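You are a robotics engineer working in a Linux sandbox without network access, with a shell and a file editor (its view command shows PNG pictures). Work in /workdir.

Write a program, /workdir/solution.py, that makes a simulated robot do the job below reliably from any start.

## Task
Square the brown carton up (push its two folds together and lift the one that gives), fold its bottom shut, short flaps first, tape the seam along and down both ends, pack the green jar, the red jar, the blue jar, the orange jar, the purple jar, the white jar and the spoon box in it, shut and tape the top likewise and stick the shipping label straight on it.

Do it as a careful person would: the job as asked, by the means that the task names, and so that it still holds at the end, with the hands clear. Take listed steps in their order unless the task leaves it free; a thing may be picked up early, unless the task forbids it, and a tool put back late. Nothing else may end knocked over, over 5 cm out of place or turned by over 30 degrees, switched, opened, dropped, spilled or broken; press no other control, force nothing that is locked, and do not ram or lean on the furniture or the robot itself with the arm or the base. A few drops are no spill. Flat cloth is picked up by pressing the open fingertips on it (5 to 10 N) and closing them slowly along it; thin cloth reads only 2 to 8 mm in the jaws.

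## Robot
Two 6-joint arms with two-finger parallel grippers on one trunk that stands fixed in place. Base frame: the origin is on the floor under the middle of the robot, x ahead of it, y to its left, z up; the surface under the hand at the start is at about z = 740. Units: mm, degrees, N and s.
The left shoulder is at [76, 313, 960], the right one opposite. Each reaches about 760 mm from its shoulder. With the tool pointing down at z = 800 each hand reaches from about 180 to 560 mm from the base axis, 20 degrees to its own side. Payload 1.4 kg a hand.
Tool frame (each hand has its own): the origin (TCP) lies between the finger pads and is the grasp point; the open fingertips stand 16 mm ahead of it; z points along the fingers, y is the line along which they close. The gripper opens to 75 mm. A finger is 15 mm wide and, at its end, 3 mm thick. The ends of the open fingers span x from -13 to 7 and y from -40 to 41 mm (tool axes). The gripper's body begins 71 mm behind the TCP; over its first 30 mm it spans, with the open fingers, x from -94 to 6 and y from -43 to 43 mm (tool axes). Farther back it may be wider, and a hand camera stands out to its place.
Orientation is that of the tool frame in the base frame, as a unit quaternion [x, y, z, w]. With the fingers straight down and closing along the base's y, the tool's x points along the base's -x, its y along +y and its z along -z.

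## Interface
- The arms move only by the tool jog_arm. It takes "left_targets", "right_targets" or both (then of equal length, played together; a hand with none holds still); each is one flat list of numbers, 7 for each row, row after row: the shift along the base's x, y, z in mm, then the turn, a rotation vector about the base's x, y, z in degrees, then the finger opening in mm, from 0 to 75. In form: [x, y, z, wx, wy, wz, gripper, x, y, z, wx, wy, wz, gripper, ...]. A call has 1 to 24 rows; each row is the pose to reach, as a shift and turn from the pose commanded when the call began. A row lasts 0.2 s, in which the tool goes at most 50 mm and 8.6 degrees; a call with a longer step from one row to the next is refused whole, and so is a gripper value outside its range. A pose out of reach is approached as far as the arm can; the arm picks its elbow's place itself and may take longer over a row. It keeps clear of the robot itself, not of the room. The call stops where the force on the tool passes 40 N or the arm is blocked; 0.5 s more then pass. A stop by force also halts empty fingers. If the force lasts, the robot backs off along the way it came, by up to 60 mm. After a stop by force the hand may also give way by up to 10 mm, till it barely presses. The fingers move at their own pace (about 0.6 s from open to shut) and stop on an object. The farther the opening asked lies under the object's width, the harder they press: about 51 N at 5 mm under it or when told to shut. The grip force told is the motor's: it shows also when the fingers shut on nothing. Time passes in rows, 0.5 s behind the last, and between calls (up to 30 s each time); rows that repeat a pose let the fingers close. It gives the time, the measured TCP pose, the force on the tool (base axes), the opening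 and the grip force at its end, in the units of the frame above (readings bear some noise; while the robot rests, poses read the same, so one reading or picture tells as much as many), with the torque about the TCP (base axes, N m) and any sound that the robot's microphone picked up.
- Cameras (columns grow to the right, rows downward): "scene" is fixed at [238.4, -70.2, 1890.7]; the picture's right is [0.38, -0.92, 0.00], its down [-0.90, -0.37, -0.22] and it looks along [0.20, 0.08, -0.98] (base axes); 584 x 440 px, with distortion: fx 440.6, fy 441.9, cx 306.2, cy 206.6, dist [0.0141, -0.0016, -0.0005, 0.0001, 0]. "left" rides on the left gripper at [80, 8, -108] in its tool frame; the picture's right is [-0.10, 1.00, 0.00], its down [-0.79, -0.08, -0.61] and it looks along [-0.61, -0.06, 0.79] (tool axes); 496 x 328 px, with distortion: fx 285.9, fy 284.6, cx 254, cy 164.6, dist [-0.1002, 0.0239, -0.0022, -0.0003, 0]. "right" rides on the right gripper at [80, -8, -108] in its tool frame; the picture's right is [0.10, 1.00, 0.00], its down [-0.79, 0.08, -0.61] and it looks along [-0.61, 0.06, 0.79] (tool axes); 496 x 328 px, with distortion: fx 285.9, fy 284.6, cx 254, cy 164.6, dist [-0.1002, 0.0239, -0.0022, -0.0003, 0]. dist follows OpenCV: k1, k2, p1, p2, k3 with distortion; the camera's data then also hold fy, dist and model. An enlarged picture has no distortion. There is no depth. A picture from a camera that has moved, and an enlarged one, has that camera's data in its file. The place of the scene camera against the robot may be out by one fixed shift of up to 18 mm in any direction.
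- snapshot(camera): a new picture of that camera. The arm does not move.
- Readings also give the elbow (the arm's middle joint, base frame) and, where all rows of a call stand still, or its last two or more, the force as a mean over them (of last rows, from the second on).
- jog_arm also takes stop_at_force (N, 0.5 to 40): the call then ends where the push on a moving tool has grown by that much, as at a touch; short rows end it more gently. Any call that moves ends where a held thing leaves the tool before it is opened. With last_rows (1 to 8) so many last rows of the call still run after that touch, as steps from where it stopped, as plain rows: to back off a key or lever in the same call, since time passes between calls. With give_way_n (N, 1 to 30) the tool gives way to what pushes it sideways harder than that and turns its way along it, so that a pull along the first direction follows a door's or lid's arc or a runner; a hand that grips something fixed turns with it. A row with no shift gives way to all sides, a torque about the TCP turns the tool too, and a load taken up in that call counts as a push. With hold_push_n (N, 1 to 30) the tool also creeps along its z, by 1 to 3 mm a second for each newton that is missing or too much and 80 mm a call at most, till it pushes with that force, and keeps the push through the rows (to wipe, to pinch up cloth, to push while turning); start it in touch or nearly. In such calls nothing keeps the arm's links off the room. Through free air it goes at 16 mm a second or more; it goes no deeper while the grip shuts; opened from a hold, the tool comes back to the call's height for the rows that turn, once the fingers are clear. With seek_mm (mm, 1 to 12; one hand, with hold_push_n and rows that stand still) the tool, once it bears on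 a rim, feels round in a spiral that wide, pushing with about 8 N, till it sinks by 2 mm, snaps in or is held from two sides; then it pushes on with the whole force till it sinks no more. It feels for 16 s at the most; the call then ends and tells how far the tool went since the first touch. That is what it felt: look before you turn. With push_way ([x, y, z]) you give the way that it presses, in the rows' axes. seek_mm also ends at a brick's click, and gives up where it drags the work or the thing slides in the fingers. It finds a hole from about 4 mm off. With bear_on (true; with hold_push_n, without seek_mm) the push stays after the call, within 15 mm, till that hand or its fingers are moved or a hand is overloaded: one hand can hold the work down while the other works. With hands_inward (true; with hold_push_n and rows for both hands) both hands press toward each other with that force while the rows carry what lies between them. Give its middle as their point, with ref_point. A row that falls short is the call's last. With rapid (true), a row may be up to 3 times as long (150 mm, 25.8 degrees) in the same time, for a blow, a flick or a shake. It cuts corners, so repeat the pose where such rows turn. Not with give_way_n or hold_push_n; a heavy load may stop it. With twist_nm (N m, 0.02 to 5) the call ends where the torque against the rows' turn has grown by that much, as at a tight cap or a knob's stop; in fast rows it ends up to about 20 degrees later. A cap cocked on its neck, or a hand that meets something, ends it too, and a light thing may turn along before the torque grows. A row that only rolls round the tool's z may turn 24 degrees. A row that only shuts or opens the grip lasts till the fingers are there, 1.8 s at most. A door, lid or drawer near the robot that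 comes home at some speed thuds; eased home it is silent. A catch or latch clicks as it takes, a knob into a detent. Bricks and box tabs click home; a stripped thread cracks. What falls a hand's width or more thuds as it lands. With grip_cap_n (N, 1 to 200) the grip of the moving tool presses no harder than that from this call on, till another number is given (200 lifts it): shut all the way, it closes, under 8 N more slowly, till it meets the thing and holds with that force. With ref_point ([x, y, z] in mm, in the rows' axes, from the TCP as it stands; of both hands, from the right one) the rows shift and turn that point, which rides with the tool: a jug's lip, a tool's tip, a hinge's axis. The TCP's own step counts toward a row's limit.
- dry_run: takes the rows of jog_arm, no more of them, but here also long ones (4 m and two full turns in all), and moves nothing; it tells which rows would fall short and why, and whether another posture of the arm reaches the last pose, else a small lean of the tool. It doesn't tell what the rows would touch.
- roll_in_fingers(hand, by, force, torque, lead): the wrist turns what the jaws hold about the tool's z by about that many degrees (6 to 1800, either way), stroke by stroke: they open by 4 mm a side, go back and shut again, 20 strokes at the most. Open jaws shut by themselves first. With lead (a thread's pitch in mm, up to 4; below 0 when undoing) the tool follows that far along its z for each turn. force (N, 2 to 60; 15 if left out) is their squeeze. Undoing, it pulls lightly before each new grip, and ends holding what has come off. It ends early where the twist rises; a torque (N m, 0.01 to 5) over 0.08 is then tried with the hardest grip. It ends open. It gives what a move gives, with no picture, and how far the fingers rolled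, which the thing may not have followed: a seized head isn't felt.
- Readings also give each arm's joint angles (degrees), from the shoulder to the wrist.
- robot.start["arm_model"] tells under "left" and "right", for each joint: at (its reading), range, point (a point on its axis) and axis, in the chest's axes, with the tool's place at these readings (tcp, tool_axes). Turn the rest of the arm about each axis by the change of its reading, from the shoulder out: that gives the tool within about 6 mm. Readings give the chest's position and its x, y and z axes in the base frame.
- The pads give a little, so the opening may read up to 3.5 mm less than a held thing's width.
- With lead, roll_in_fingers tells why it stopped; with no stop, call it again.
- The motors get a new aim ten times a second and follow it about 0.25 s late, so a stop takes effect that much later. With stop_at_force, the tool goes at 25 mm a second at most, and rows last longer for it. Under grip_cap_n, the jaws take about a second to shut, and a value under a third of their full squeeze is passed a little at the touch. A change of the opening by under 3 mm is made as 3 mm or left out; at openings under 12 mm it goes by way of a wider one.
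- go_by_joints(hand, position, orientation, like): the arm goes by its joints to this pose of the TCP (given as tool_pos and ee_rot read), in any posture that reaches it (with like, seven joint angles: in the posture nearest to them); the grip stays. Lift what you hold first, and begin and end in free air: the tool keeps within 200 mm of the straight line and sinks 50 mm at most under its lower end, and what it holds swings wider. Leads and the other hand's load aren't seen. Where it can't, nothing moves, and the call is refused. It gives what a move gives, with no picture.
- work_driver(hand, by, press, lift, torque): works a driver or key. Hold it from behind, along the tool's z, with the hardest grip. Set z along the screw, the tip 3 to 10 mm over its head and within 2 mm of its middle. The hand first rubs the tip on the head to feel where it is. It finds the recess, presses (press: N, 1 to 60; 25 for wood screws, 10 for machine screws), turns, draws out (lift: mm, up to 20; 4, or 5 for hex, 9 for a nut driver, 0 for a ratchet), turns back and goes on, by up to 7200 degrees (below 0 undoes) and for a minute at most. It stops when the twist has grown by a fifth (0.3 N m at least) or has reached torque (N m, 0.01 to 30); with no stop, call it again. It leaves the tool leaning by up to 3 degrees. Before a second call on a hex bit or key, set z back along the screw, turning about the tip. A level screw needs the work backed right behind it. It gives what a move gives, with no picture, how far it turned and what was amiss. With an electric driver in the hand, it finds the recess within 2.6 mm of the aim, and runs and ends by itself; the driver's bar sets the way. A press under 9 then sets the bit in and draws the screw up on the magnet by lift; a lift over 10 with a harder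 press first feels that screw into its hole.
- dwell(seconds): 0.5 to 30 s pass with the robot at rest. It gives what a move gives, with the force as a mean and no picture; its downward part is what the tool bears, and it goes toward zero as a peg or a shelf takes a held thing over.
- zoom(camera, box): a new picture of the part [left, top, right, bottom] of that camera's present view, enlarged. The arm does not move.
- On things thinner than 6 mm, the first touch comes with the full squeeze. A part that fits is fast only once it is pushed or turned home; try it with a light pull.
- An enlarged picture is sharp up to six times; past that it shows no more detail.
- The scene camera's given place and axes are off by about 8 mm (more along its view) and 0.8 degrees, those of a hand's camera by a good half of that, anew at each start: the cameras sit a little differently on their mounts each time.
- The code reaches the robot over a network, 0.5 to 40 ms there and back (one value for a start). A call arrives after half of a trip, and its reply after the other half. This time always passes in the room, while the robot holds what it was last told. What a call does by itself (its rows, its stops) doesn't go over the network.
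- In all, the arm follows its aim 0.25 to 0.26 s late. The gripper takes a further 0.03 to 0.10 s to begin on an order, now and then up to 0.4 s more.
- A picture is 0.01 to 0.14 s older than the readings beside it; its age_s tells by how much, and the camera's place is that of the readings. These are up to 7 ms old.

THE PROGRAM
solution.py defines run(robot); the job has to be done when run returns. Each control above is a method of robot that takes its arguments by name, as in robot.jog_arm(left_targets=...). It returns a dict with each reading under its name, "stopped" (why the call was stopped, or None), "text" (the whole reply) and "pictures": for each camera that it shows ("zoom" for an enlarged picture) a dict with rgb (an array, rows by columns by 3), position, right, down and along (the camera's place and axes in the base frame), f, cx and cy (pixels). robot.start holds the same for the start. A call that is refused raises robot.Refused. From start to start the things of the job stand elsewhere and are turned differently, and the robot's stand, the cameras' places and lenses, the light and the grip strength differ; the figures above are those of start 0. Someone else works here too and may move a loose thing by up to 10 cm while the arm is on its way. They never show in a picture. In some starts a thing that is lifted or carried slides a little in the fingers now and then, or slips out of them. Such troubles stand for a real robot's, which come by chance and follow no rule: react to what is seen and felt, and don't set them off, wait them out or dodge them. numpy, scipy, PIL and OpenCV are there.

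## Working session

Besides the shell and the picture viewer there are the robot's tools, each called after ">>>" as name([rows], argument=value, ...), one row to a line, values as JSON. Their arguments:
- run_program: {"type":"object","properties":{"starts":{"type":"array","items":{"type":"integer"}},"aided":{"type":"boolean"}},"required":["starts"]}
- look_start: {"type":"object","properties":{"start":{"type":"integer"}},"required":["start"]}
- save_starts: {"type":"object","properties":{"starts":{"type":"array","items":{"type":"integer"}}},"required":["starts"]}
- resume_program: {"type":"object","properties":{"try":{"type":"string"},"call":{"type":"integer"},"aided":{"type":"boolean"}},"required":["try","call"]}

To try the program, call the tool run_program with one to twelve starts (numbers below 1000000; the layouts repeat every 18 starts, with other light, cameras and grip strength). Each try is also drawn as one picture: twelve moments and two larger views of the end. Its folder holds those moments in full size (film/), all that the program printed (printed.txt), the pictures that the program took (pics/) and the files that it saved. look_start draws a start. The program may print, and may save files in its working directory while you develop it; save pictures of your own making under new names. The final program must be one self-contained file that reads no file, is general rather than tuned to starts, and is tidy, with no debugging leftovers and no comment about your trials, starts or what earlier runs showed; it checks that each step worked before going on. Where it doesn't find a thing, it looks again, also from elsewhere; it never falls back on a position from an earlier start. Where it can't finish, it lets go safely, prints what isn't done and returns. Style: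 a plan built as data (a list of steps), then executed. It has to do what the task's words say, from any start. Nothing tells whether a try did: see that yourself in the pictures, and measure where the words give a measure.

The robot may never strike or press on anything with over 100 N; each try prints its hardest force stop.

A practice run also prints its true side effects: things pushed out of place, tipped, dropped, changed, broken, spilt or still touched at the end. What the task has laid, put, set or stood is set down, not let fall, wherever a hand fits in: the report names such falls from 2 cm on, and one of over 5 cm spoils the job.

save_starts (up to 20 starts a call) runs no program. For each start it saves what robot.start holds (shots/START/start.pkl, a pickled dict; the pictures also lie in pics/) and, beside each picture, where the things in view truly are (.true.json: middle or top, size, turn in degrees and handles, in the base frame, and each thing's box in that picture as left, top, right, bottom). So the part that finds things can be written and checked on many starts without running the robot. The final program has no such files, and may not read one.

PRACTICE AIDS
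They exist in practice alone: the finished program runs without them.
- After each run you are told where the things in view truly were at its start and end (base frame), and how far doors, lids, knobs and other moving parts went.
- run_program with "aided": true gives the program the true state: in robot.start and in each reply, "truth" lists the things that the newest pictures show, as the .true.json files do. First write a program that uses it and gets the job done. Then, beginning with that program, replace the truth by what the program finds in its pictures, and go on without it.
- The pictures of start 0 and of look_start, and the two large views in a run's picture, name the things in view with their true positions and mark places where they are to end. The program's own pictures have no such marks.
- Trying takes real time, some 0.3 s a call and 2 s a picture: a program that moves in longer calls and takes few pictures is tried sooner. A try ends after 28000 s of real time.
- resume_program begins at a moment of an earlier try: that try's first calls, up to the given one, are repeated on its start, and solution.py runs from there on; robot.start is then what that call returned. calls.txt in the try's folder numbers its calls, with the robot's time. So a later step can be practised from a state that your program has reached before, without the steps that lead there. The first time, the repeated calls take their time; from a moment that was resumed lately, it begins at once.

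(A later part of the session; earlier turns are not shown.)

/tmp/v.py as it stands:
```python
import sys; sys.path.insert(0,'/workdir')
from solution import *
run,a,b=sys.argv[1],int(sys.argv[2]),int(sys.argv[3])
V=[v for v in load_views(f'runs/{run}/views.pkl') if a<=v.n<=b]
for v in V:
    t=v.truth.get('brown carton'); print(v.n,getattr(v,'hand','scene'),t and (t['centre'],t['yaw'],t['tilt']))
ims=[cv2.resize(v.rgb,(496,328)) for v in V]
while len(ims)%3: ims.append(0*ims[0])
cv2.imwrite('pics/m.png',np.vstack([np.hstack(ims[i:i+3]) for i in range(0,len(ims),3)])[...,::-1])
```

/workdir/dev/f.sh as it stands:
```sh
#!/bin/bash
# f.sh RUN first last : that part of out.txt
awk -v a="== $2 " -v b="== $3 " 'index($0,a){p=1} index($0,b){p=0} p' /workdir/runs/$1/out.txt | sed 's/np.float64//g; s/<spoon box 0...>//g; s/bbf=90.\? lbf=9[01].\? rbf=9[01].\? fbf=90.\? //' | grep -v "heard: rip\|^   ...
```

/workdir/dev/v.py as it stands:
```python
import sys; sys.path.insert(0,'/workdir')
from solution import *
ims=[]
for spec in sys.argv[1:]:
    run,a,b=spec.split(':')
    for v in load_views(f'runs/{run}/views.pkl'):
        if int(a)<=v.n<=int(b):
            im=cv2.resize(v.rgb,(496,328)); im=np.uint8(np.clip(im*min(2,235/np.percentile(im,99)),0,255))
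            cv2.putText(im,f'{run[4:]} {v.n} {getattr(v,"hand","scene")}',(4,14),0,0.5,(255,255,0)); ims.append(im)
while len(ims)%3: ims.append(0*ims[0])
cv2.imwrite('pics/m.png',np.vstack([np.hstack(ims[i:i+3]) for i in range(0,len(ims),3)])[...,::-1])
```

```bash
cd /workdir; W=210 dev/f.sh 068_start54 8 9 | head -24; echo; W=200 dev/f.sh 068_start70 12 13 | head -12; echo;  W=200 dev/f.sh 068_start69 7 12 | grep -v "carried\|^     lw\|held\|down |\|item check" | head -50
```

```text
== 8 spread the short top flaps [call 503 t=866 real 1015 cpu 105 mem 288]
flaps [(1.98), (2.03)]
strayed 0     before lw=89 rw=89 [478 12 787] y-83 t90
[507] pushed |L p[380 160 827] e[-1 -2 0] F[ 0.3  0.9 -2.6] w0 |R p[419 -164 828] e[-2 1 0] F[ 0.5  0.  -4.6] w0
     lw=89 rw=89 ltf=-94 rtf=-94 [478 9 787] y-83 t90
<box 0.60 skew -0>seen [6 1 -50 2]   box [400 -5 789] [97] err [3 -1 -2] yaw -0.0     lw=89 rw=89? ltf=-50 rtf=-50 [478 9 787] y-83 t90
spread the short top flaps: the flaps did not go as far as they should
     lw=89 rw=89? ltf=-50 rtf=-50 [478 9 787] y-83 t90
<box 0.63 skew -0>seen [-5 -0 -50 3]   box [400 -4 789] [97] err [3 -1 -2] yaw -0.0     lw=89 rw=89? ltf=-50 rtf=-50 [478 9 787] y-83 t90
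flaps [(2.04), (2.06)]
strayed 0     before lw=89 rw=89 ltf=-50 rtf=-50 [478 9 787] y-83 t90
[538] pushed |L p[376 163 826] e[-4 4 -1] F[ 0.7 -1.4 -1.8] w0 |R p[419 -166 827] e[-2 2 -1] F[-0.4  0.2 -1.5] w0
     lw=89 rw=89 ltf=-95 rtf=-95 [478 9 787] y-83 t90
<box 0.60 skew -0>seen [6 1 -53 2]   box [401 -6 789] [97] err [3 -1 -2] yaw -0.0     lw=89 rw=89? ltf=-53 rtf=-53 [479 8 787] y-83 t90
spread the short top flaps: the flaps did not go as far as they should
     lw=89 rw=89? ltf=-53 rtf=-53 [479 8 787] y-83 t90
<box 0.63 skew -1>seen [-5 0 -52 2]   box [400 -6 789] [97] err [3 0 -2] yaw -0.0     lw=89 rw=89? ltf=-53 rtf=-53 [479 8 787] y-83 t90
flaps [(2.04), (2.06)]
strayed 0     before lw=89 rw=89 ltf=-53 rtf=-53 [479 8 787] y-83 t90
[569] pushed |L p[378 162 826] e[-3 4 -1] F[ 0.3 -1.1 -2.2] w0 |R p[419 -169 827] e[-2 0 -1] F[-0.   0.1 -2.1] w0
     lw=89 rw=89 ltf=-95 rtf=-95 [479 7 787] y-83 t90
<box 0.60 skew 0>seen [6 0 -54 2]   box [401 -6 789] [97] err [2 -1 -2] yaw -0.0     lw=89 rw=89? ltf=-55 rtf=-55 [479 7 787] y-83 t90
spread the short top flaps: the flaps did not go as far as they should
     lw=89 rw=89? ltf=-55 rtf=-55 [479 7 787] y-83 t90

== 12 pack the orange jar [call 604 t=1115 real 1304 cpu 137 mem 281]
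move orange jar left Hold(lean=52, offset=0, depth=9.333333333333334) 2.15 2.21 [401 271 792]
item check above True [-20. -50.   0.]
pack the orange jar: the orange jar has been moved
     lw=90 rw=90? ltf=-50 rtf=-50? [512 -10 787] y-88 t90
<box 0.53 skew -1>seen [20 0 -52 -2]   box [434 -14 789] [92] err [0 0 -2] yaw -0.3     lw=90 rw=90 ltf=-50 rtf=-50 [512 -10 787] y-88 t90
move orange jar left Hold(lean=52, offset=0, depth=9.333333333333334) 2.15 2.21 [401 271 792]
item check above True [-21. -50.   0.]
pack the orange jar: the orange jar has been moved
     lw=90 rw=90? ltf=-50 rtf=-50? [512 -10 787] y-88 t90
<box 0.53 skew -0>seen [20 -1 -51 -2]   box [434 -16 789] [92] err [2 -0 -2] yaw -0.3     lw=90 rw=90 ltf=-50 rtf=-50 [512 -10 787] y-88 t90
move orange jar left Hold(lean=52, offset=0, depth=9.333333333333334) 2.15 2.21 [401 271 792]

== 7 turn it right side up [call 493 t=924 real 1102 cpu 187 mem 264]
stand 1.0 1.0
stand -inf -inf
carry [420 -100 860] [106] {'left': 3, 'right': 1} [(1.48), (2.18)]
<box 0.35 skew 2><box 0.42 skew 2>seen [90 90 90 90]   box [419 -102 860] [106] err [5 -2 0] yaw 0.5     lw=88? rw=88 [340 -119 861] y-74 t90
stand 1.57 2.03
carry [420 -60 860] [98] {'left': 0, 'right': 2} [(2.23), (2.22)]
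<box 0.35 skew 2><box 0.48 skew 2>seen [90 90 90 90]   box [422 -60 860] [98] err [5 0 0] yaw 0.0     lw=88? rw=88 [340 -67 861] y-82 t90
stand 1.0 1.94
carry [420 -60 818] [98] {'left': 0, 'right': 2} [(2.17), (1.99)]
<box 0.48 skew 2><box 0.37 skew -2><box 0.33 skew -3>seen [90 90 90 90]   box [422 -60 818] [98] err [3 -0 2] yaw -1.2     lw=88? rw=88 [418 -57 895] y-81 t180
stand 1.0 1.29
carry [420 -60 789] [98] {'left': 0, 'right': 2} [(2.14), (1.4)]
<box 0.37 skew 0><box 0.56 skew 2><box 0.53 skew -2>seen [90 90 90 90]   box [444 -54 819] [98] err [2 -0 1] yaw -0.5     lw=88? rw=88 [440 -52 895] y-82 t180
turn it right side up: the carton did not tip over as it should
<box 0.43 skew 2>seen [90 90 90 90]   box [446 -55 819] [98] err [4 -0 0] yaw -0.5     lw=88? rw=88 [440 -52 895] y-82 t180
stand 1.0 1.29
carry [420 -60 789] [98] {'left': 0, 'right': 2} [(2.15), (1.41)]
<box 0.61 skew -1><box 0.44 skew -1><box 0.41 skew 3>seen [4 1 -4 0]   box [418 -55 789] [98] err [-1 0 -2] yaw 1.0     lw=88? rw=88 [489 -46 787] y-83 t90
== 8 spread the short top flaps [call 623 t=1233 real 1410 cpu 260 mem 264]
flaps [(2.02), (2.0)]
strayed 0     before lw=88 rw=88 [489 -46 787] y-83 t90
[627] pushed |L p[393 107 827] e[-3 -1 -1] F[-0.1  0.3 -0.6] w0 |R p[443 -215 825] e[1 3 -1] F[ 0.1 -0.6 -2.5] w0
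<box 0.64 skew -2>seen [-52 0 -51 2]   box [417 -51 789] [97] err [3 -0 -2] yaw 0.3     lw=88? rw=88 ltf=-51 rtf=-51 [487 -39 787] y-83 t90
== 9 pack the green jar [call 640 t=1272 real 1444 cpu 267 mem 264]
move green jar left Hold(lean=52, offset=0, depth=9.333333333333334) 1.96 1.51 [601 246 792]
pack green jar Hold(lean=24, offset=0, depth=10) 1.84 1.57
<box 0.64 skew -2>seen [-50 -1 -52 0]   box [412 -48 789] [98] err [2 0 -2] yaw 1.0     lw=88? rw=88 ltf=-51 rtf=-50 [482 -36 787] y-83 t90
   packed g[85 21 28]t0 seen [84 22]
== 10 pack the red jar [call 689 t=1375 real 1539 cpu 279 mem 264]
pack red jar Hold(lean=8, offset=0, depth=10) 2.22 1.55
<box 0.64 skew -2>seen [-51 -2 -52 -0]   box [406 -32 789] [99] err [4 1 -2] yaw 0.3     lw=88? rw=88 ltf=-51 rtf=-50 [476 -17 787] y-81 t90
   packed g[86 20 28]t0 r[70 -38 28]t0 seen [84 22] [70 -39]
== 11 pack the blue jar [call 719 t=1430 real 1588 cpu 284 mem 264]
pack the blue jar: the blue jar is out of reach
<box 0.61 skew -3>seen [-50 -1 -50 -0]   box [406 -32 789] [100] err [3 0 -2] yaw 0.5     lw=88? rw=88 ltf=-51 rtf=-50 [476 -17 787] y-81 t90
move orange jar left Hold(lean=0, offset=0, depth=18.0) 2.13 2.17 [355 250 786]
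pack the blue jar: the blue jar is out of reach
<box 0.61 skew -2>seen [-50 -2 -51 -0]   box [406 -32 789] [100] err [3 0 -2] yaw 0.5     lw=88? rw=88 ltf=-51 rtf=-50 [476 -17 787] y-81 t90
pack the blue jar: the blue jar is out of reach
<box 0.60 skew -2>seen [-50 -2 -51 -0]   box [406 -32 789] [100] err [3 0 -2] yaw 0.8     lw=88? rw=88 ltf=-51 rtf=-50 [476 -17 787] y-81 t90
pack the blue jar: the blue jar is out of reach
<box 0.61 skew -1>seen [-50 -2 -51 -0]   box [406 -32 789] [100] err [3 0 -2] yaw 1.0     lw=88? rw=88 ltf=-51 rtf=-50 [476 -17 787] y-81 t90
pack the blue jar: the blue jar is out of reach
<box 0.61 skew -2>seen [-50 -2 -51 -0]   box [406 -32 789] [100] err [3 -0 -2] yaw 0.8     lw=88? rw=88 ltf=-51 rtf=-50 [476 -17 787] y-81 t90
pack the blue jar: the blue jar is out of reach
memory 264 cpu 516
```

```bash
cd /workdir; W=150 dev/f.sh 068_start57 3 4 | grep -v "held\|down\|gun" | head -70
```

```text
== 3 square the carton up [call 233 t=343 real 366 cpu 39 mem 301]
<carton 0.97>move blue jar left Hold(lean=0, offset=0, depth=18.0) 2.19 2.16 [480 375 786]
item check True [2. 0. 0.]
strayed 0 tips (0, (0.0))
[272] squeezed(1,) |L p[340 316 744] e[-2 -2 1] F[ -1.8 -18.5  -0.6] w0 |R p[313 -34 753] e[8 9 3] F[ 0.7 18.3 -3. ] w36
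     lw=2 rw=2? [270 217 743] y-96 t1
[273] squeezed(2, 3, 4, 5) |L p[326 280 765] e[-16 -37 21] F[-0.1 -1.   0.2] w0 |R p[330 24 835] e[22 47 16] F[-0.3  2.1 -1.8] w34
     lw=2 rw=2? [267 192 742] y-98 t0
shrunk 85.1
square the carton up: a fingertip slipped over the fold
     lw=2 rw=2? [267 192 742] y-98 t0
[326] squeezed(1,) |L p[344 283 745] e[-2 -5 2] F[ -1.5 -16.9   1.9] w0 |R p[317 -65 752] e[7 8 4] F[ 0.9 19.1 -5.9] w36
     lw=3 rw=2? [265 189 742] y-97 t0
[327] squeezed(2, 3, 4, 5) |L p[341 286 749] e[-6 -3 7] F[ -2.  -14.5  -4.5] w0 |R p[320 -56 811] e[6 -3 -7] F[-0.1 12.   7.1] w35
     lw=18 rw=2? lbf=-2 btf=-8 ltf=5 ftf=-4 [265 189 747] y-96 t4
shrunk 0.9
[328] squeezed(3, 2, 1, 0) |L p[346 290 743] e[-1 1 -0] F[-0.2 -0.6 -0.9] w0 |R p[312 -73 748] e[1 -0 0] F[-0.5  0.8 -1.6] w34
     lw=2 rw=2? lbf=-2? [265 189 742] y-97 t0
tips (0, (-0.7))
[331] squeezed(1,) |L p[345 285 746] e[-1 -4 3] F[ -2.4 -18.9  -2.3] w0 |R p[318 -63 753] e[7 10 4] F[ 0.9 18.3 -4.4] w36
     lw=3 rw=2? lbf=-2? [267 190 743] y-96 t1
[332] squeezed(2, 3, 4, 5) |L p[332 254 762] e[-14 -35 19] F[ 0.4 -0.7  1.4] w0 |R p[334 -9 834] e[21 44 16] F[-0.2  2.4 -2.9] w34
     lw=2 rw=2? [262 169 742] y-98 t0
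shrunk 76.2
square the carton up: a fingertip slipped over the fold
     lw=2 rw=2? [262 169 742] y-98 t0
[385] squeezed(1,) |L p[299 271 748] e[-2 -5 3] F[ -0.8 -18.5  -2.3] w0 |R p[302 -84 751] e[7 9 3] F[-0.6 18.1 -3.3] w36
     lw=3 rw=2? [264 168 743] y-96 t1
[386] squeezed(2, 3, 4, 5) |L p[297 273 750] e[-4 -3 5] F[ -0.9 -13.9  -3. ] w0 |R p[303 -76 814] e[5 -3 -4] F[-0.9 13.   2. ] w36
     lw=16 rw=2? lbf=-6 [264 168 753] y-95 t8
shrunk 0.6
[387] squeezed(3, 2, 1, 0) |L p[299 277 744] e[-2 1 -1] F[0.9 1.1 3. ] w0 |R p[295 -92 748] e[-0 0 0] F[-0.1  0.3  0. ] w34
     lw=3 rw=2? [264 167 742] y-97 t0
tips (0, (-0.7))
[390] squeezed(1,) |L p[300 271 746] e[-1 -5 3] F[ -0.8 -18.5  -2.3] w0 |R p[301 -84 752] e[6 9 4] F[-0.8 18.9 -5.2] w36
     lw=4 rw=2? [263 168 742] y-96 t0
[391] squeezed(2, 3, 4, 5) |L p[298 273 748] e[-3 -3 5] F[ -1.3 -14.6  -4.5] w0 |R p[302 -76 815] e[4 -3 -4] F[-0.8 12.7  2.3] w36
     lw=16 rw=2? lbf=-6 [264 168 753] y-95 t8
shrunk 0.4
[392] squeezed(3, 2, 1, 0) |L p[300 277 744] e[-1 1 1] F[-0.4 -1.  -2.1] w0 |R p[295 -93 749] e[0 -0 0] F[-0.3  0.6 -2. ] w34
     lw=3 rw=2? [264 166 742] y-97 t0
tips (-0.5, (0.7))
[395] squeezed(1,) |L p[299 271 746] e[-2 -5 3] F[ -0.8 -18.3  -1.9] w0 |R p[302 -83 753] e[7 9 3] F[-0.6 18.  -3.2] w36
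     lw=3 rw=2? [262 168 742] y-96 t0
[396] squeezed(2, 3, 4, 5) |L p[297 273 749] e[-4 -3 6] F[ -1.7 -15.3  -5.9] w0 |R p[301 -75 816] e[4 -2 -4] F[-0.8 12.8  2.5] w36
     lw=16 rw=2? lbf=-6 [262 168 753] y-95 t8
shrunk 0.2
[397] squeezed(3, 2, 1, 0) |L p[301 277 743] e[0 1 -0] F[-0.3 -0.6 -0.9] w0 |R p[296 -94 751] e[1 -2 1] F[-0.7  1.2 -4.4] w34
     lw=4 rw=2? [262 168 742] y-96 t0
tips (0, (2.0999999999999996))
[400] squeezed(1,) |L p[301 271 745] e[0 -5 2] F[ -0.4 -17.3   0.7] w0 |R p[299 -84 754] e[4 8 3] F[-0.5 18.  -2.5] w36
     lw=4 rw=2? [261 169 742] y-96 t0
[401] squeezed(2, 3, 4, 5) |L p[299 273 748] e[-2 -3 5] F[ -1.7 -15.   -5. ] w0 |R p[300 -77 816] e[3 -4 -5] F[-0.3 12.6  3.3] w36
     lw=14 rw=2? lbf=-7 [262 169 755] y-94 t10
shrunk -0.8
[402] squeezed(3, 2, 1, 0) |L p[301 277 745] e[-0 2 1] F[-0.9 -1.6 -3.4] w0 |R p[295 -93 753] e[-0 -0 2] F[-0.6  1.7 -6.2] w34
     lw=5 rw=2? [261 169 742] y-96 t0
square the carton up: the sleeve did not open
     lw=5 rw=2? [261 169 742] y-96 t0
<carton 0.98>strayed 0 tips (1.5, (3.4999999999999996))
[426] squeezed(1,) |L p[294 267 747] e[-3 -5 2] F[ -0.4 -17.2   0.7] w0 |R p[288 -89 757] e[6 9 4] F[-0.4 19.  -6.9] w36
     lw=5 rw=2? [262 163 743] y-94 t1
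[427] squeezed(2, 3, 4, 5) |L p[286 236 765] e[-10 -36 20] F[0.7 0.8 2.1] w0 |R p[302 -33 837] e[19 45 14] F[-0.4  1.  -0.5] w34
     lw=3 rw=2? [258 141 742] y-93 t0
shrunk 77.1
square the carton up: a fingertip slipped over the fold
     lw=3 rw=2? [258 141 742] y-93 t0
     lw=3 rw=3? [258 141 742] y-93 t0
     lw=3 rw=3? [258 141 742] y-93 t0
memory 301 cpu 83
```

```bash
cd /workdir; python3 dev/v.py 068_start54:508:522 068_start70:613:632; grep -h -B3 "did not go as far" runs/068_start{56,61,62,66}/out.txt | sed 's/bbf=90.\? lbf=9[01].\? rbf=9[01].\? fbf=90.\? //' | cut -c1-180
```

```text
[852] pushed |L p[386 120 875] e[-2 1 -2] F[ 1.2 -4.4 -3.2] w0 |R p[405 -36 877] e[-4 1 1] F[ 0.4  3.2 -2.5] w0
     lw=92 rw=92 ltf=53 rtf=-26 [469 74 787] y-81 t90
<box 0.59 skew 2>seen [9 -2 -31 0]   box [395 64 789] [99] err [-1 0 -2] yaw -0.3     lw=92 rw=92? ltf=10 rtf=-30 [469 74 787] y-81 t90
raise the short top flaps: the flaps did not go as far as they should
--
[801] pushed |L p[339 59 876] e[0 0 1] F[ 0.2 -6.5 -5.6] w0 |R p[353 -95 876] e[-5 1 -1] F[ 0.2  0.2 -0.1] w0
     lw=91 rw=91 ltf=26 rtf=-50 [426 -27 787] y-80 t90
<box 0.45 skew 1>seen [-10 0 -24 0]   box [346 -56 789] [101] err [22 -3 -2] yaw 0.0     lw=91? rw=91 ltf=6? rtf=-50 [426 -27 787] y-80 t90
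raise the short top flaps: the flaps did not go as far as they should
--
[784] pushed |L p[356 59 878] e[-2 -2 1] F[ 0.6 -2.4 -2.3] w0 |R p[353 -96 877] e[-3 1 0] F[ 0.9  3.  -2.5] w0
     lw=90 rw=90 ltf=27 rtf=-50 [425 -33 787] y-89 t90
<box 0.62 skew -0>seen [4 -2 -49 -0]   box [352 -32 789] [92] err [0 -1 -2] yaw 0.1     lw=90? rw=90 ltf=6 rtf=-50 [425 -33 787] y-89 t90
raise the short top flaps: the flaps did not go as far as they should
--
[796] pushed |L p[351 58 877] e[-3 -1 0] F[ 0.2 -2.1 -2.1] w0 |R p[346 -98 877] e[-4 0 0] F[ 1.2  4.8 -3.6] w0
     lw=89 rw=89 ltf=-30 rtf=-50 [426 -46 787] y-88 t90
<box 0.38 skew -4><box 0.63 skew -0>seen [-34 -1 -52 -0]   box [344 -52 789] [92] err [1 -1 -2] yaw 0.3     lw=89? rw=89 ltf=-34 rtf=-50 [426 -46 787] y-88 t90
raise the short top flaps: the flaps did not go as far as they should
```

View /workdir/pics/m.png

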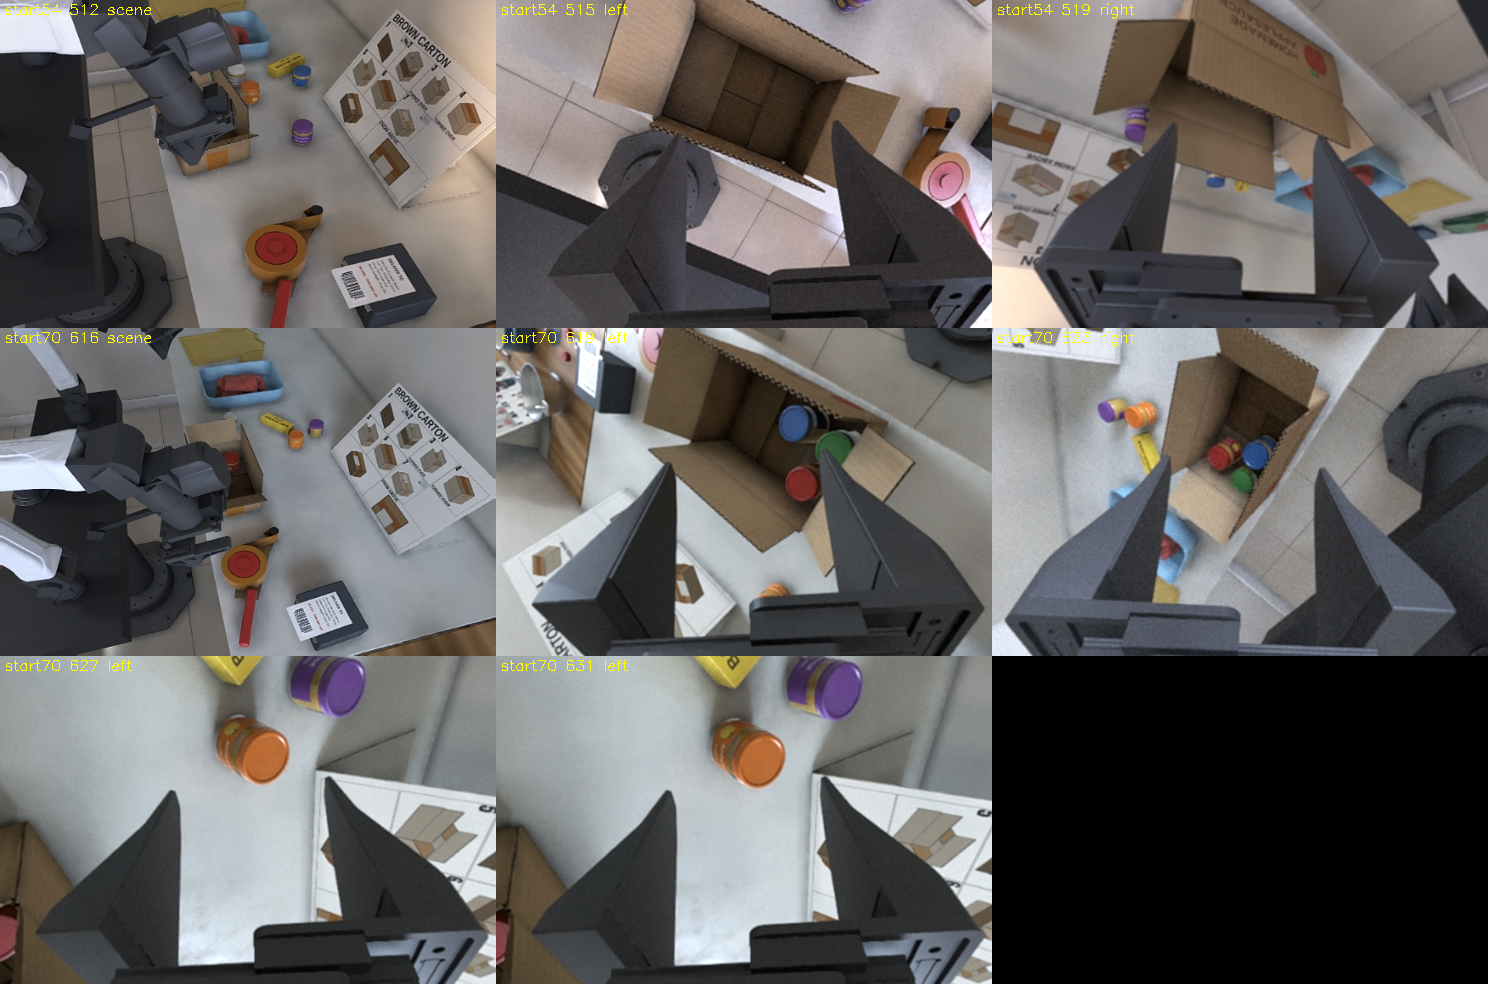

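```bash
cd /workdir; wc -l src/*.py; ls dev
```

```text
   192 src/a_geometry.py
   132 src/b_arm.py
   399 src/c_motion.py
    65 src/d_carton.py
   199 src/e_sight.py
   130 src/f_calibrate.py
   385 src/g_find.py
   179 src/h_survey.py
    54 src/l_handle.py
   406 src/m_fold.py
   234 src/n_tape.py
   229 src/o_pack.py
   116 src/p_label.py
   259 src/q_steps.py
    73 src/r_plan.py
  3052 total
aid.py
b.sh
ba.py
ba2.py
boxfit.py
build.sh
cal.py
e1.py
e2.py
e3.py
e4.py
e5.py
e6.py
e7.py
ed.py
edges.pkl
events.py
f.sh
f1.py
f2.py
f3.py
f4.py
f_draft.py
fake.py
final.py
fit1.py
fit2.py
last.sh
lay.py
layouts.pkl
lib.py
mont.py
off.py
offr.sh
offs.sh
old.py
pat.py
plot.py
replay.py
rl.py
st.py
t1.py
t10.py
t11.py
t12.py
t13.py
t14.py
t15.py
t2.py
t20.py
t21.py
t22.py
t23.py
t24.py
t25.py
t26.py
t27.py
t28.py
t3.py
t30.py
t31.py
t32.py
t33.py
t34.py
t35.py
t36.py
t37.py
t38.py
t39.py
t4.py
t40.py
t41.py
t42.py
t43.py
t44.py
t45.py
t46.py
t47.py
t48.py
t49.py
t5.py
t50.py
t51.py
t52.py
t6.py
t7.py
t8.py
t9.py
v.py
vis.py
x0.py
x1.py
x10.py
x11.py
x12.py
x13.py
x14.py
x15.py
x16.py
x17.py
x18.py
x19.py
x2.py
x20.py
x3.py
x4.py
x5.py
x6.py
x7.py
x8.py
x9.py
```

```bash
cd /workdir; cat dev/final.py; cat dev/b.sh; cat dev/x18.py; cat dev/aid.py
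```

```text
"""src -> solution.py without the debugging lines"""
import glob,re,py_compile
parts=[''.join(l for l in open(f) if not l.rstrip().endswith('#dbg')).strip('\n') for f in sorted(glob.glob('/workdir/src/[a-y]*.py'))]
open('/workdir/solution.py','w').write('\n\n\n'.join(parts)+'\n'); py_compile.compile('/workdir/solution.py',doraise=True)
#!/bin/bash
# b.sh experiment.py -> solution.py from src modules + aids + experiment
cd /workdir; cat src/[a-y]*.py dev/aid.py "$@" > solution.py; python3 -m py_compile solution.py
def run(robot): go(Dev(robot))
# ---- development aids (never in the final program)
import pickle, time, sys, resource
np.set_printoptions(precision=1, suppress=True, linewidth=170)
def I(v): return '['+' '.join(f'{x:.0f}' for x in np.ravel(v))+']'
class Dev(Cell):
    def __init__(s,robot,cal=None):
        IN_SIM.append(1); Cell.__init__(s,robot); s.log=[]; s.n=0; s.truth={}; s.x={}; s.see(robot.start)
        if 'scene' in robot.start.get('pictures',{}): s.scene_cam={k:v for k,v in robot.start['pictures']['scene'].items() if k!='rgb'}
    def see(s,r):
        s.t=r.get('t',getattr(s,'t',0)); s.fresh={t['name'] for t in r.get('truth',[])}
        for t in r.get('truth',[]): s.truth[t['name']]=t
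    def call(s,control,**kw):
        r=Cell.call(s,control,**kw); s.n+=1; s.see(r)
        extra=[l for l in r['text'].split('\n') if l and not any(l.startswith(k) for k in('stops so','t:','left_','right_','chest','left joints','right joints'))]
        if extra and control=='jog_arm' and not('stop_at_force' in kw and len(extra)==1): print(f'[{s.n}]',[e[:150] for e in extra])
        s.log.append(dict({k:v for k,v in r.items() if k not in('pictures','text','arm_model')},n=s.n,control=control,cams={c:{k:v for k,v in p.items() if k!='rgb'} for c,p in r.get('pictures',{}).items()},
            arms={h:dict(pose=a.pose,reading=a.reading,errors=a.errors) for h,a in s.arms.items()}))
        return r
    def mark(s,name):
        """state for resume_program"""
        st={k:v for k,v in s.__dict__.items() if k not in('robot','log','survey','views')}; st['or_else']=[]
        open(f'state_{name}.pkl','wb').write(pickle.dumps(plain(st)))
    def troubled(s):
        import traceback; print('   at',' < '.join(f'{f.name}:{f.lineno}' for f in traceback.extract_tb(sys.exc_info()[2])[::-1]),f'[{s.n}]'); s.troubles=getattr(s,'troubles',[])+[str(sys.exc_info()[1])[:60]]; s.snap('scene'); s.ang()
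    def save(s): pickle.dump(s.log,open('log.pkl','wb'))
    def snap(s,c): return s.call('snapshot',camera=c)['pictures'][c]
    def zoom_at(s,p,size):
        c=s.scene_cam; d=np.asarray(p,float)-c['position']; z=d@c['along']; u=c['cx']+c['f']*(d@c['right'])/z; v=c['cy']+c['f']*(d@c['down'])/z
        w=min(size*c['f']/z/2,219); u=np.clip(u,w*1.32,584-w*1.32); v=np.clip(v,w,440-w)
        return s.call('zoom',camera='scene',box=[int(b) for b in(max(0,u-w*1.32),v-w,min(584,u+w*1.32),v+w)])
    def st(s,tag='',hs=HANDS):
        o=f'[{s.n}] {tag}'
        for h in hs:
            a=s.arms[h]; p=at(a.pose,a.contact); o+=f' |{h[0].upper()} p{I(p)} e{I(p-at(a.aim,a.contact))} F{a.push()} w{a.width:.0f}'
        print(o)
    def ang(s,tag=''):
        print('   ',tag,' '.join(f"{''.join(w[0] for w in n.split()[2:])}={t['now']:.0f}{'' if n in s.fresh else '?'}" for n,t in sorted(s.truth.items(),key=lambda x:x[0][::-1]) if 'now' in t and 'carton' in n and n not in('brown carton back wall',) and abs(t['now'])>1.5),
              *[f"{I(t['centre'])} y{t['yaw']:.0f} t{t['tilt']}" for n,t in s.truth.items() if n=='brown carton'])
def plain(o):
    if isinstance(o,tuple) and hasattr(o,'_fields'): return {'@t':type(o).__name__,'v':[plain(x) for x in o]}
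    if isinstance(o,dict): return {k:plain(v) for k,v in o.items()}
    if isinstance(o,(list,tuple)): return type(o)(plain(x) for x in o)
    if type(o).__name__ in globals() and hasattr(o,'__dict__'): return {'@o':type(o).__name__,'v':plain(o.__dict__)}
    return o
def unplain(o):
    if isinstance(o,dict):
        if '@t' in o: return globals()[o['@t']](*[unplain(x) for x in o['v']])
        if '@o' in o: x=object.__new__(globals()[o['@o']]); x.__dict__.update(unplain(o['v'])); return x
        return {k:unplain(v) for k,v in o.items()}
    if isinstance(o,(list,tuple)): return type(o)(unplain(x) for x in o)
    return o
def resume(robot,run,name):
    import glob; IN_SIM.append(1)
    d=object.__new__(Dev); d.__dict__.update(unplain(pickle.load(open(glob.glob(f'/workdir/runs/{run}*/state_{name}.pkl')[0],'rb')))); d.robot=robot; d.log=[]; d.views=[]; d.__dict__.setdefault('taped',set()); d.squeezes=d.squeezes or [] if not isinstance(d.squeezes,int) else []; d.__dict__.setdefault('lost',set()); d.packed=d.packed if isinstance(d.packed,dict) else {n:planned_seat(n) for n in d.packed}; [a.__dict__.setdefault('stopped',False) for a in d.arms.values()]
    return d
def truth_things(d):
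    for n,t in d.truth.items():
        T=on_table(*t['centre'][:2],t.get('yaw',0)) if 'centre' in t else None
        if n.endswith('jar'): d.things[n]=[drum(T,24,56)]
        if n=='spoon box': d.things[n]=[block(T,(-58,-17,0),(58,17,32))]
def true_box(d,bottom_up):
    """pose of the upright carton (z up) from the truth"""
    t=d.truth['brown carton']
    c=np.array(t['centre'],float); near=d.guess
    yaw=heading(near)+wrap(t['yaw']-heading(near),180); y=along(rot(Z,yaw),Y); s=np.sign((place(near)-c)@y)
    T=shift(c+s*76.75*y)@rot(Z,yaw); T[2,3]=TABLE+(HALF_FLAT if bottom_up else 49); return T
def true_gun(d):
    g=d.truth['red tape gun']; return on_table(*g['handles'][0][:2],g['yaw'])@shift(0,0,GUN_LEVEL)
def gun_now(d,tag=''):
    g=d.truth['red tape gun']; a=d.arms['right']; G=a.pose@inv(d.grasp)
    print(tag,GUN,I(g['centre']),I(g['handles'][0]),g['yaw'],g['tilt'],'' if 'red tape gun' in d.fresh else 'STALE','model',I(at(G,(92.7,17.8,0))),I(place(G)))
def tape_rep(d,seam,tag,pic=230):
    R=d.arms['right']; L=d.arms['left']; p=at(inv(seam)@R.pose,R.contact); Gn=inv(seam)@R.pose@inv(TAPE_GRASP)
    if pic: d.zoom_at(at(R.pose,R.contact),pic)
    else: d.snap('scene')
    g=d.truth['red tape gun']; t=d.truth['brown carton']
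    print(f'[{d.n}]',tag,'roller',I(p),'e',I(atan2(-Gn[2,0],-Gn[0,0])),'axis',I(100*Gn[:3,2]),'F',along(inv(seam),R.push()),'L',along(inv(seam),L.push()),'gun',held_error(d,'right'),'box',box_error(d),'t',t['tilt'])
def held_error(d,hand):
    a=d.arms[hand]; n={GUN:'red tape gun',LABEL:'shipping label'}.get(a.load.name,a.load.name); t=d.truth[n]; G=inv(d.gauge@a.pose@inv(a.load.grasp))
    if a.load.name==GUN: o=I(at(G,t['handles'][0]))+I(at(G,t['centre'])-(92.7,17.8,0))
    else: o=I(at(G,t['centre']))+f" t{t['tilt']}"
    return o+('' if n in d.fresh else '?')
def held_rep(d,hand,tag):
    d.tag=tag; take_view(d,hand); d.tag=''; print(f'[{d.n}] held',tag,held_error(d,hand),'w',d.arms[hand].width)
def pack_rep(d):
    F=inv(d.gauge@floor(d.box)); print('   packed',' '.join(f"{n[0]}{I(at(F,d.truth[n]['centre']))}t{d.truth[n]['tilt']}{'' if n in d.fresh else '?'}" for n in d.packed),'seen',*[I(place(p)[:2]) for p in d.packed.values()])
def label_rep(d,tag,size=260):
    d.zoom_at(at(lid(d.box),(0,0,20)),size); t=d.truth['shipping label']; print(tag,I(at(inv(lid(d.box)),t['centre'])),round(wrap(t['yaw']-90-heading(d.box),180)),t['tilt'],t['foot_top_z'],'' if t['name'] in d.fresh else 'STALE'); d.ang()

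_take_view=take_view; _overview=overview
def keep_view(cell,v):
    if not IN_SIM: return v
    o=dict(v.__dict__,n=cell.n,truth={k:cell.truth[k] for k in cell.fresh},tag=getattr(cell,'tag',''),arms={h:dict(pose=a.pose,width=a.width,load=a.load,errors=a.errors) for h,a in cell.arms.items()})
    o['clear']=cv2.imencode('.png',np.uint8(o['clear']*255))[1]; o['rgb']=cv2.imencode('.png',np.ascontiguousarray(o['rgb']))[1]
    o['cell']={k:getattr(cell,k,None) for k in('things','box','upper','lower','sleeve','opened','poses','gauge','table','packed')}
    with open('views.pkl','ab') as f: pickle.dump([plain(o)],f)
    return v
def take_view(cell,hand,pose=None): return keep_view(cell,_take_view(cell,hand,pose))
def overview(cell): return keep_view(cell,_overview(cell))
def load_views(f):
    V=[]; f=open(f,'rb'); O=[]
    while f.peek(1): O+=pickle.load(f)
    for o in O:
        v=object.__new__(HandView if 'hand' in o else View); v.__dict__.update(unplain(o)); v.clear=np.float32(cv2.imdecode(v.clear,-1)/255); v.rgb=cv2.imdecode(v.rgb,-1); V.append(v)
        if hasattr(v,'distortion'):
            K=np.vstack([np.c_[np.diag(v.focus),v.centre],Z]); m,_=cv2.initUndistortRectifyMap(K,np.array(v.distortion,float),None,K,v.rgb.shape[1::-1],cv2.CV_32FC2)
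            v.rgb=cv2.remap(v.rgb,m,None,cv2.INTER_CUBIC); v.clear=np.float32(cv2.remap(v.clear,m,None,cv2.INTER_NEAREST))
    return V
def true_flat(d):
    c=d.truth['brown carton']; return on_table(*c['centre'][:2],c['yaw']+90)@shift(0,-75,0)

import builtins
def print(*a,**k):
    """everything goes to out.txt; only say() reaches the reply"""
    if 'FAKE' in globals() or not IN_SIM: return builtins.print(*a,**k)
    with open('out.txt','a') as f: builtins.print(*a,**k,file=f)
def say(*a): builtins.print(*a)
IN_SIM=[]
def compare_truth(d):
    """perceived places against the truth, after a rigid fit (kept as d.gauge: mine -> true)"""
    T=d.truth; P={n:(place(d.poses[n]),T[n]['centre']) for n in ITEMS if n in T}
    P.update(flat=(place(d.sleeve),T['brown carton']['centre']),gun=(place(d.poses[GUN]),T['red tape gun']['handles'][0]),label=(place(d.poses[FEEDER]),T['shipping label']['centre']))
    A,B=[np.array([[*p[k][:2],0] for p in P.values()]) for k in(0,1)]
    r=least_squares(lambda x:(at(shift(*x[:2],0)@rot(Z,x[2]),A)-B)[:,:2].ravel(),np.zeros(3),loss='soft_l1'); d.gauge=shift(*r.x[:2],0)@rot(Z,r.x[2])
    return f'gauge{r.x} '+' '.join(f'{n[:3]}{I(e)}' for n,e in zip(P,r.fun.reshape(-1,2)))+' yaw'+str(vec(wrap(heading(d.sleeve)-T['brown carton']['yaw']-90),wrap(heading(d.poses[GUN])-T['red tape gun']['yaw']),wrap(heading(d.poses[FEEDER])-T['shipping label']['yaw']-90),wrap(heading(d.poses[SPOON_BOX])-T[SPOON_BOX]['yaw'],180))+r.x[2])

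def report(d,name,found,true):
    e=at(d.gauge,place(found))-true; print('   found',name,I(place(found)),I(heading(found)),'err',I(e),'' if name in d.fresh else '?')
def box_error(d):
    t=d.truth['brown carton']; B=d.gauge@d.box; c=at(inv(B),t['centre'])
    return f"err {I([c[0],abs(c[1])-76.75,c[2]])} yaw {wrap(heading(B)-t['yaw'],180):.1f}{'' if 'brown carton' in d.fresh else '?'}"
_find_box=find_box
def find_box(d,*a):
    r=_find_box(d,*a); print('   box',I(place(d.box)),I(heading(d.box)),box_error(d) if hasattr(d,'gauge') else '',end=''); d.ang(); return r
def go(d,first=0,last=99):
    t0=time.time(); k=first
    try:
        for k,step in list(enumerate(PLAN))[first:last]:
            print(f'== {k} {step.name} [call {d.n} t={d.t:.0f} real {time.time()-t0:.0f} cpu {time.process_time():.0f} mem {resource.getrusage(resource.RUSAGE_SELF).ru_maxrss//1024}]'); d.mark(str(k))
            if not attempt(d,step): say('FAILED',k,step.name,getattr(d,'troubles',[])); return
            if k==2: print(compare_truth(d))
        d.mark(str(k+1)); say('done',getattr(d,'troubles',[]))
    except Exception:
        import traceback; print(traceback.format_exc()); say('CRASH',k,traceback.format_exc()[-200:])
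    finally:
        print('memory',resource.getrusage(resource.RUSAGE_SELF).ru_maxrss//1024,'cpu',round(time.process_time()))
```

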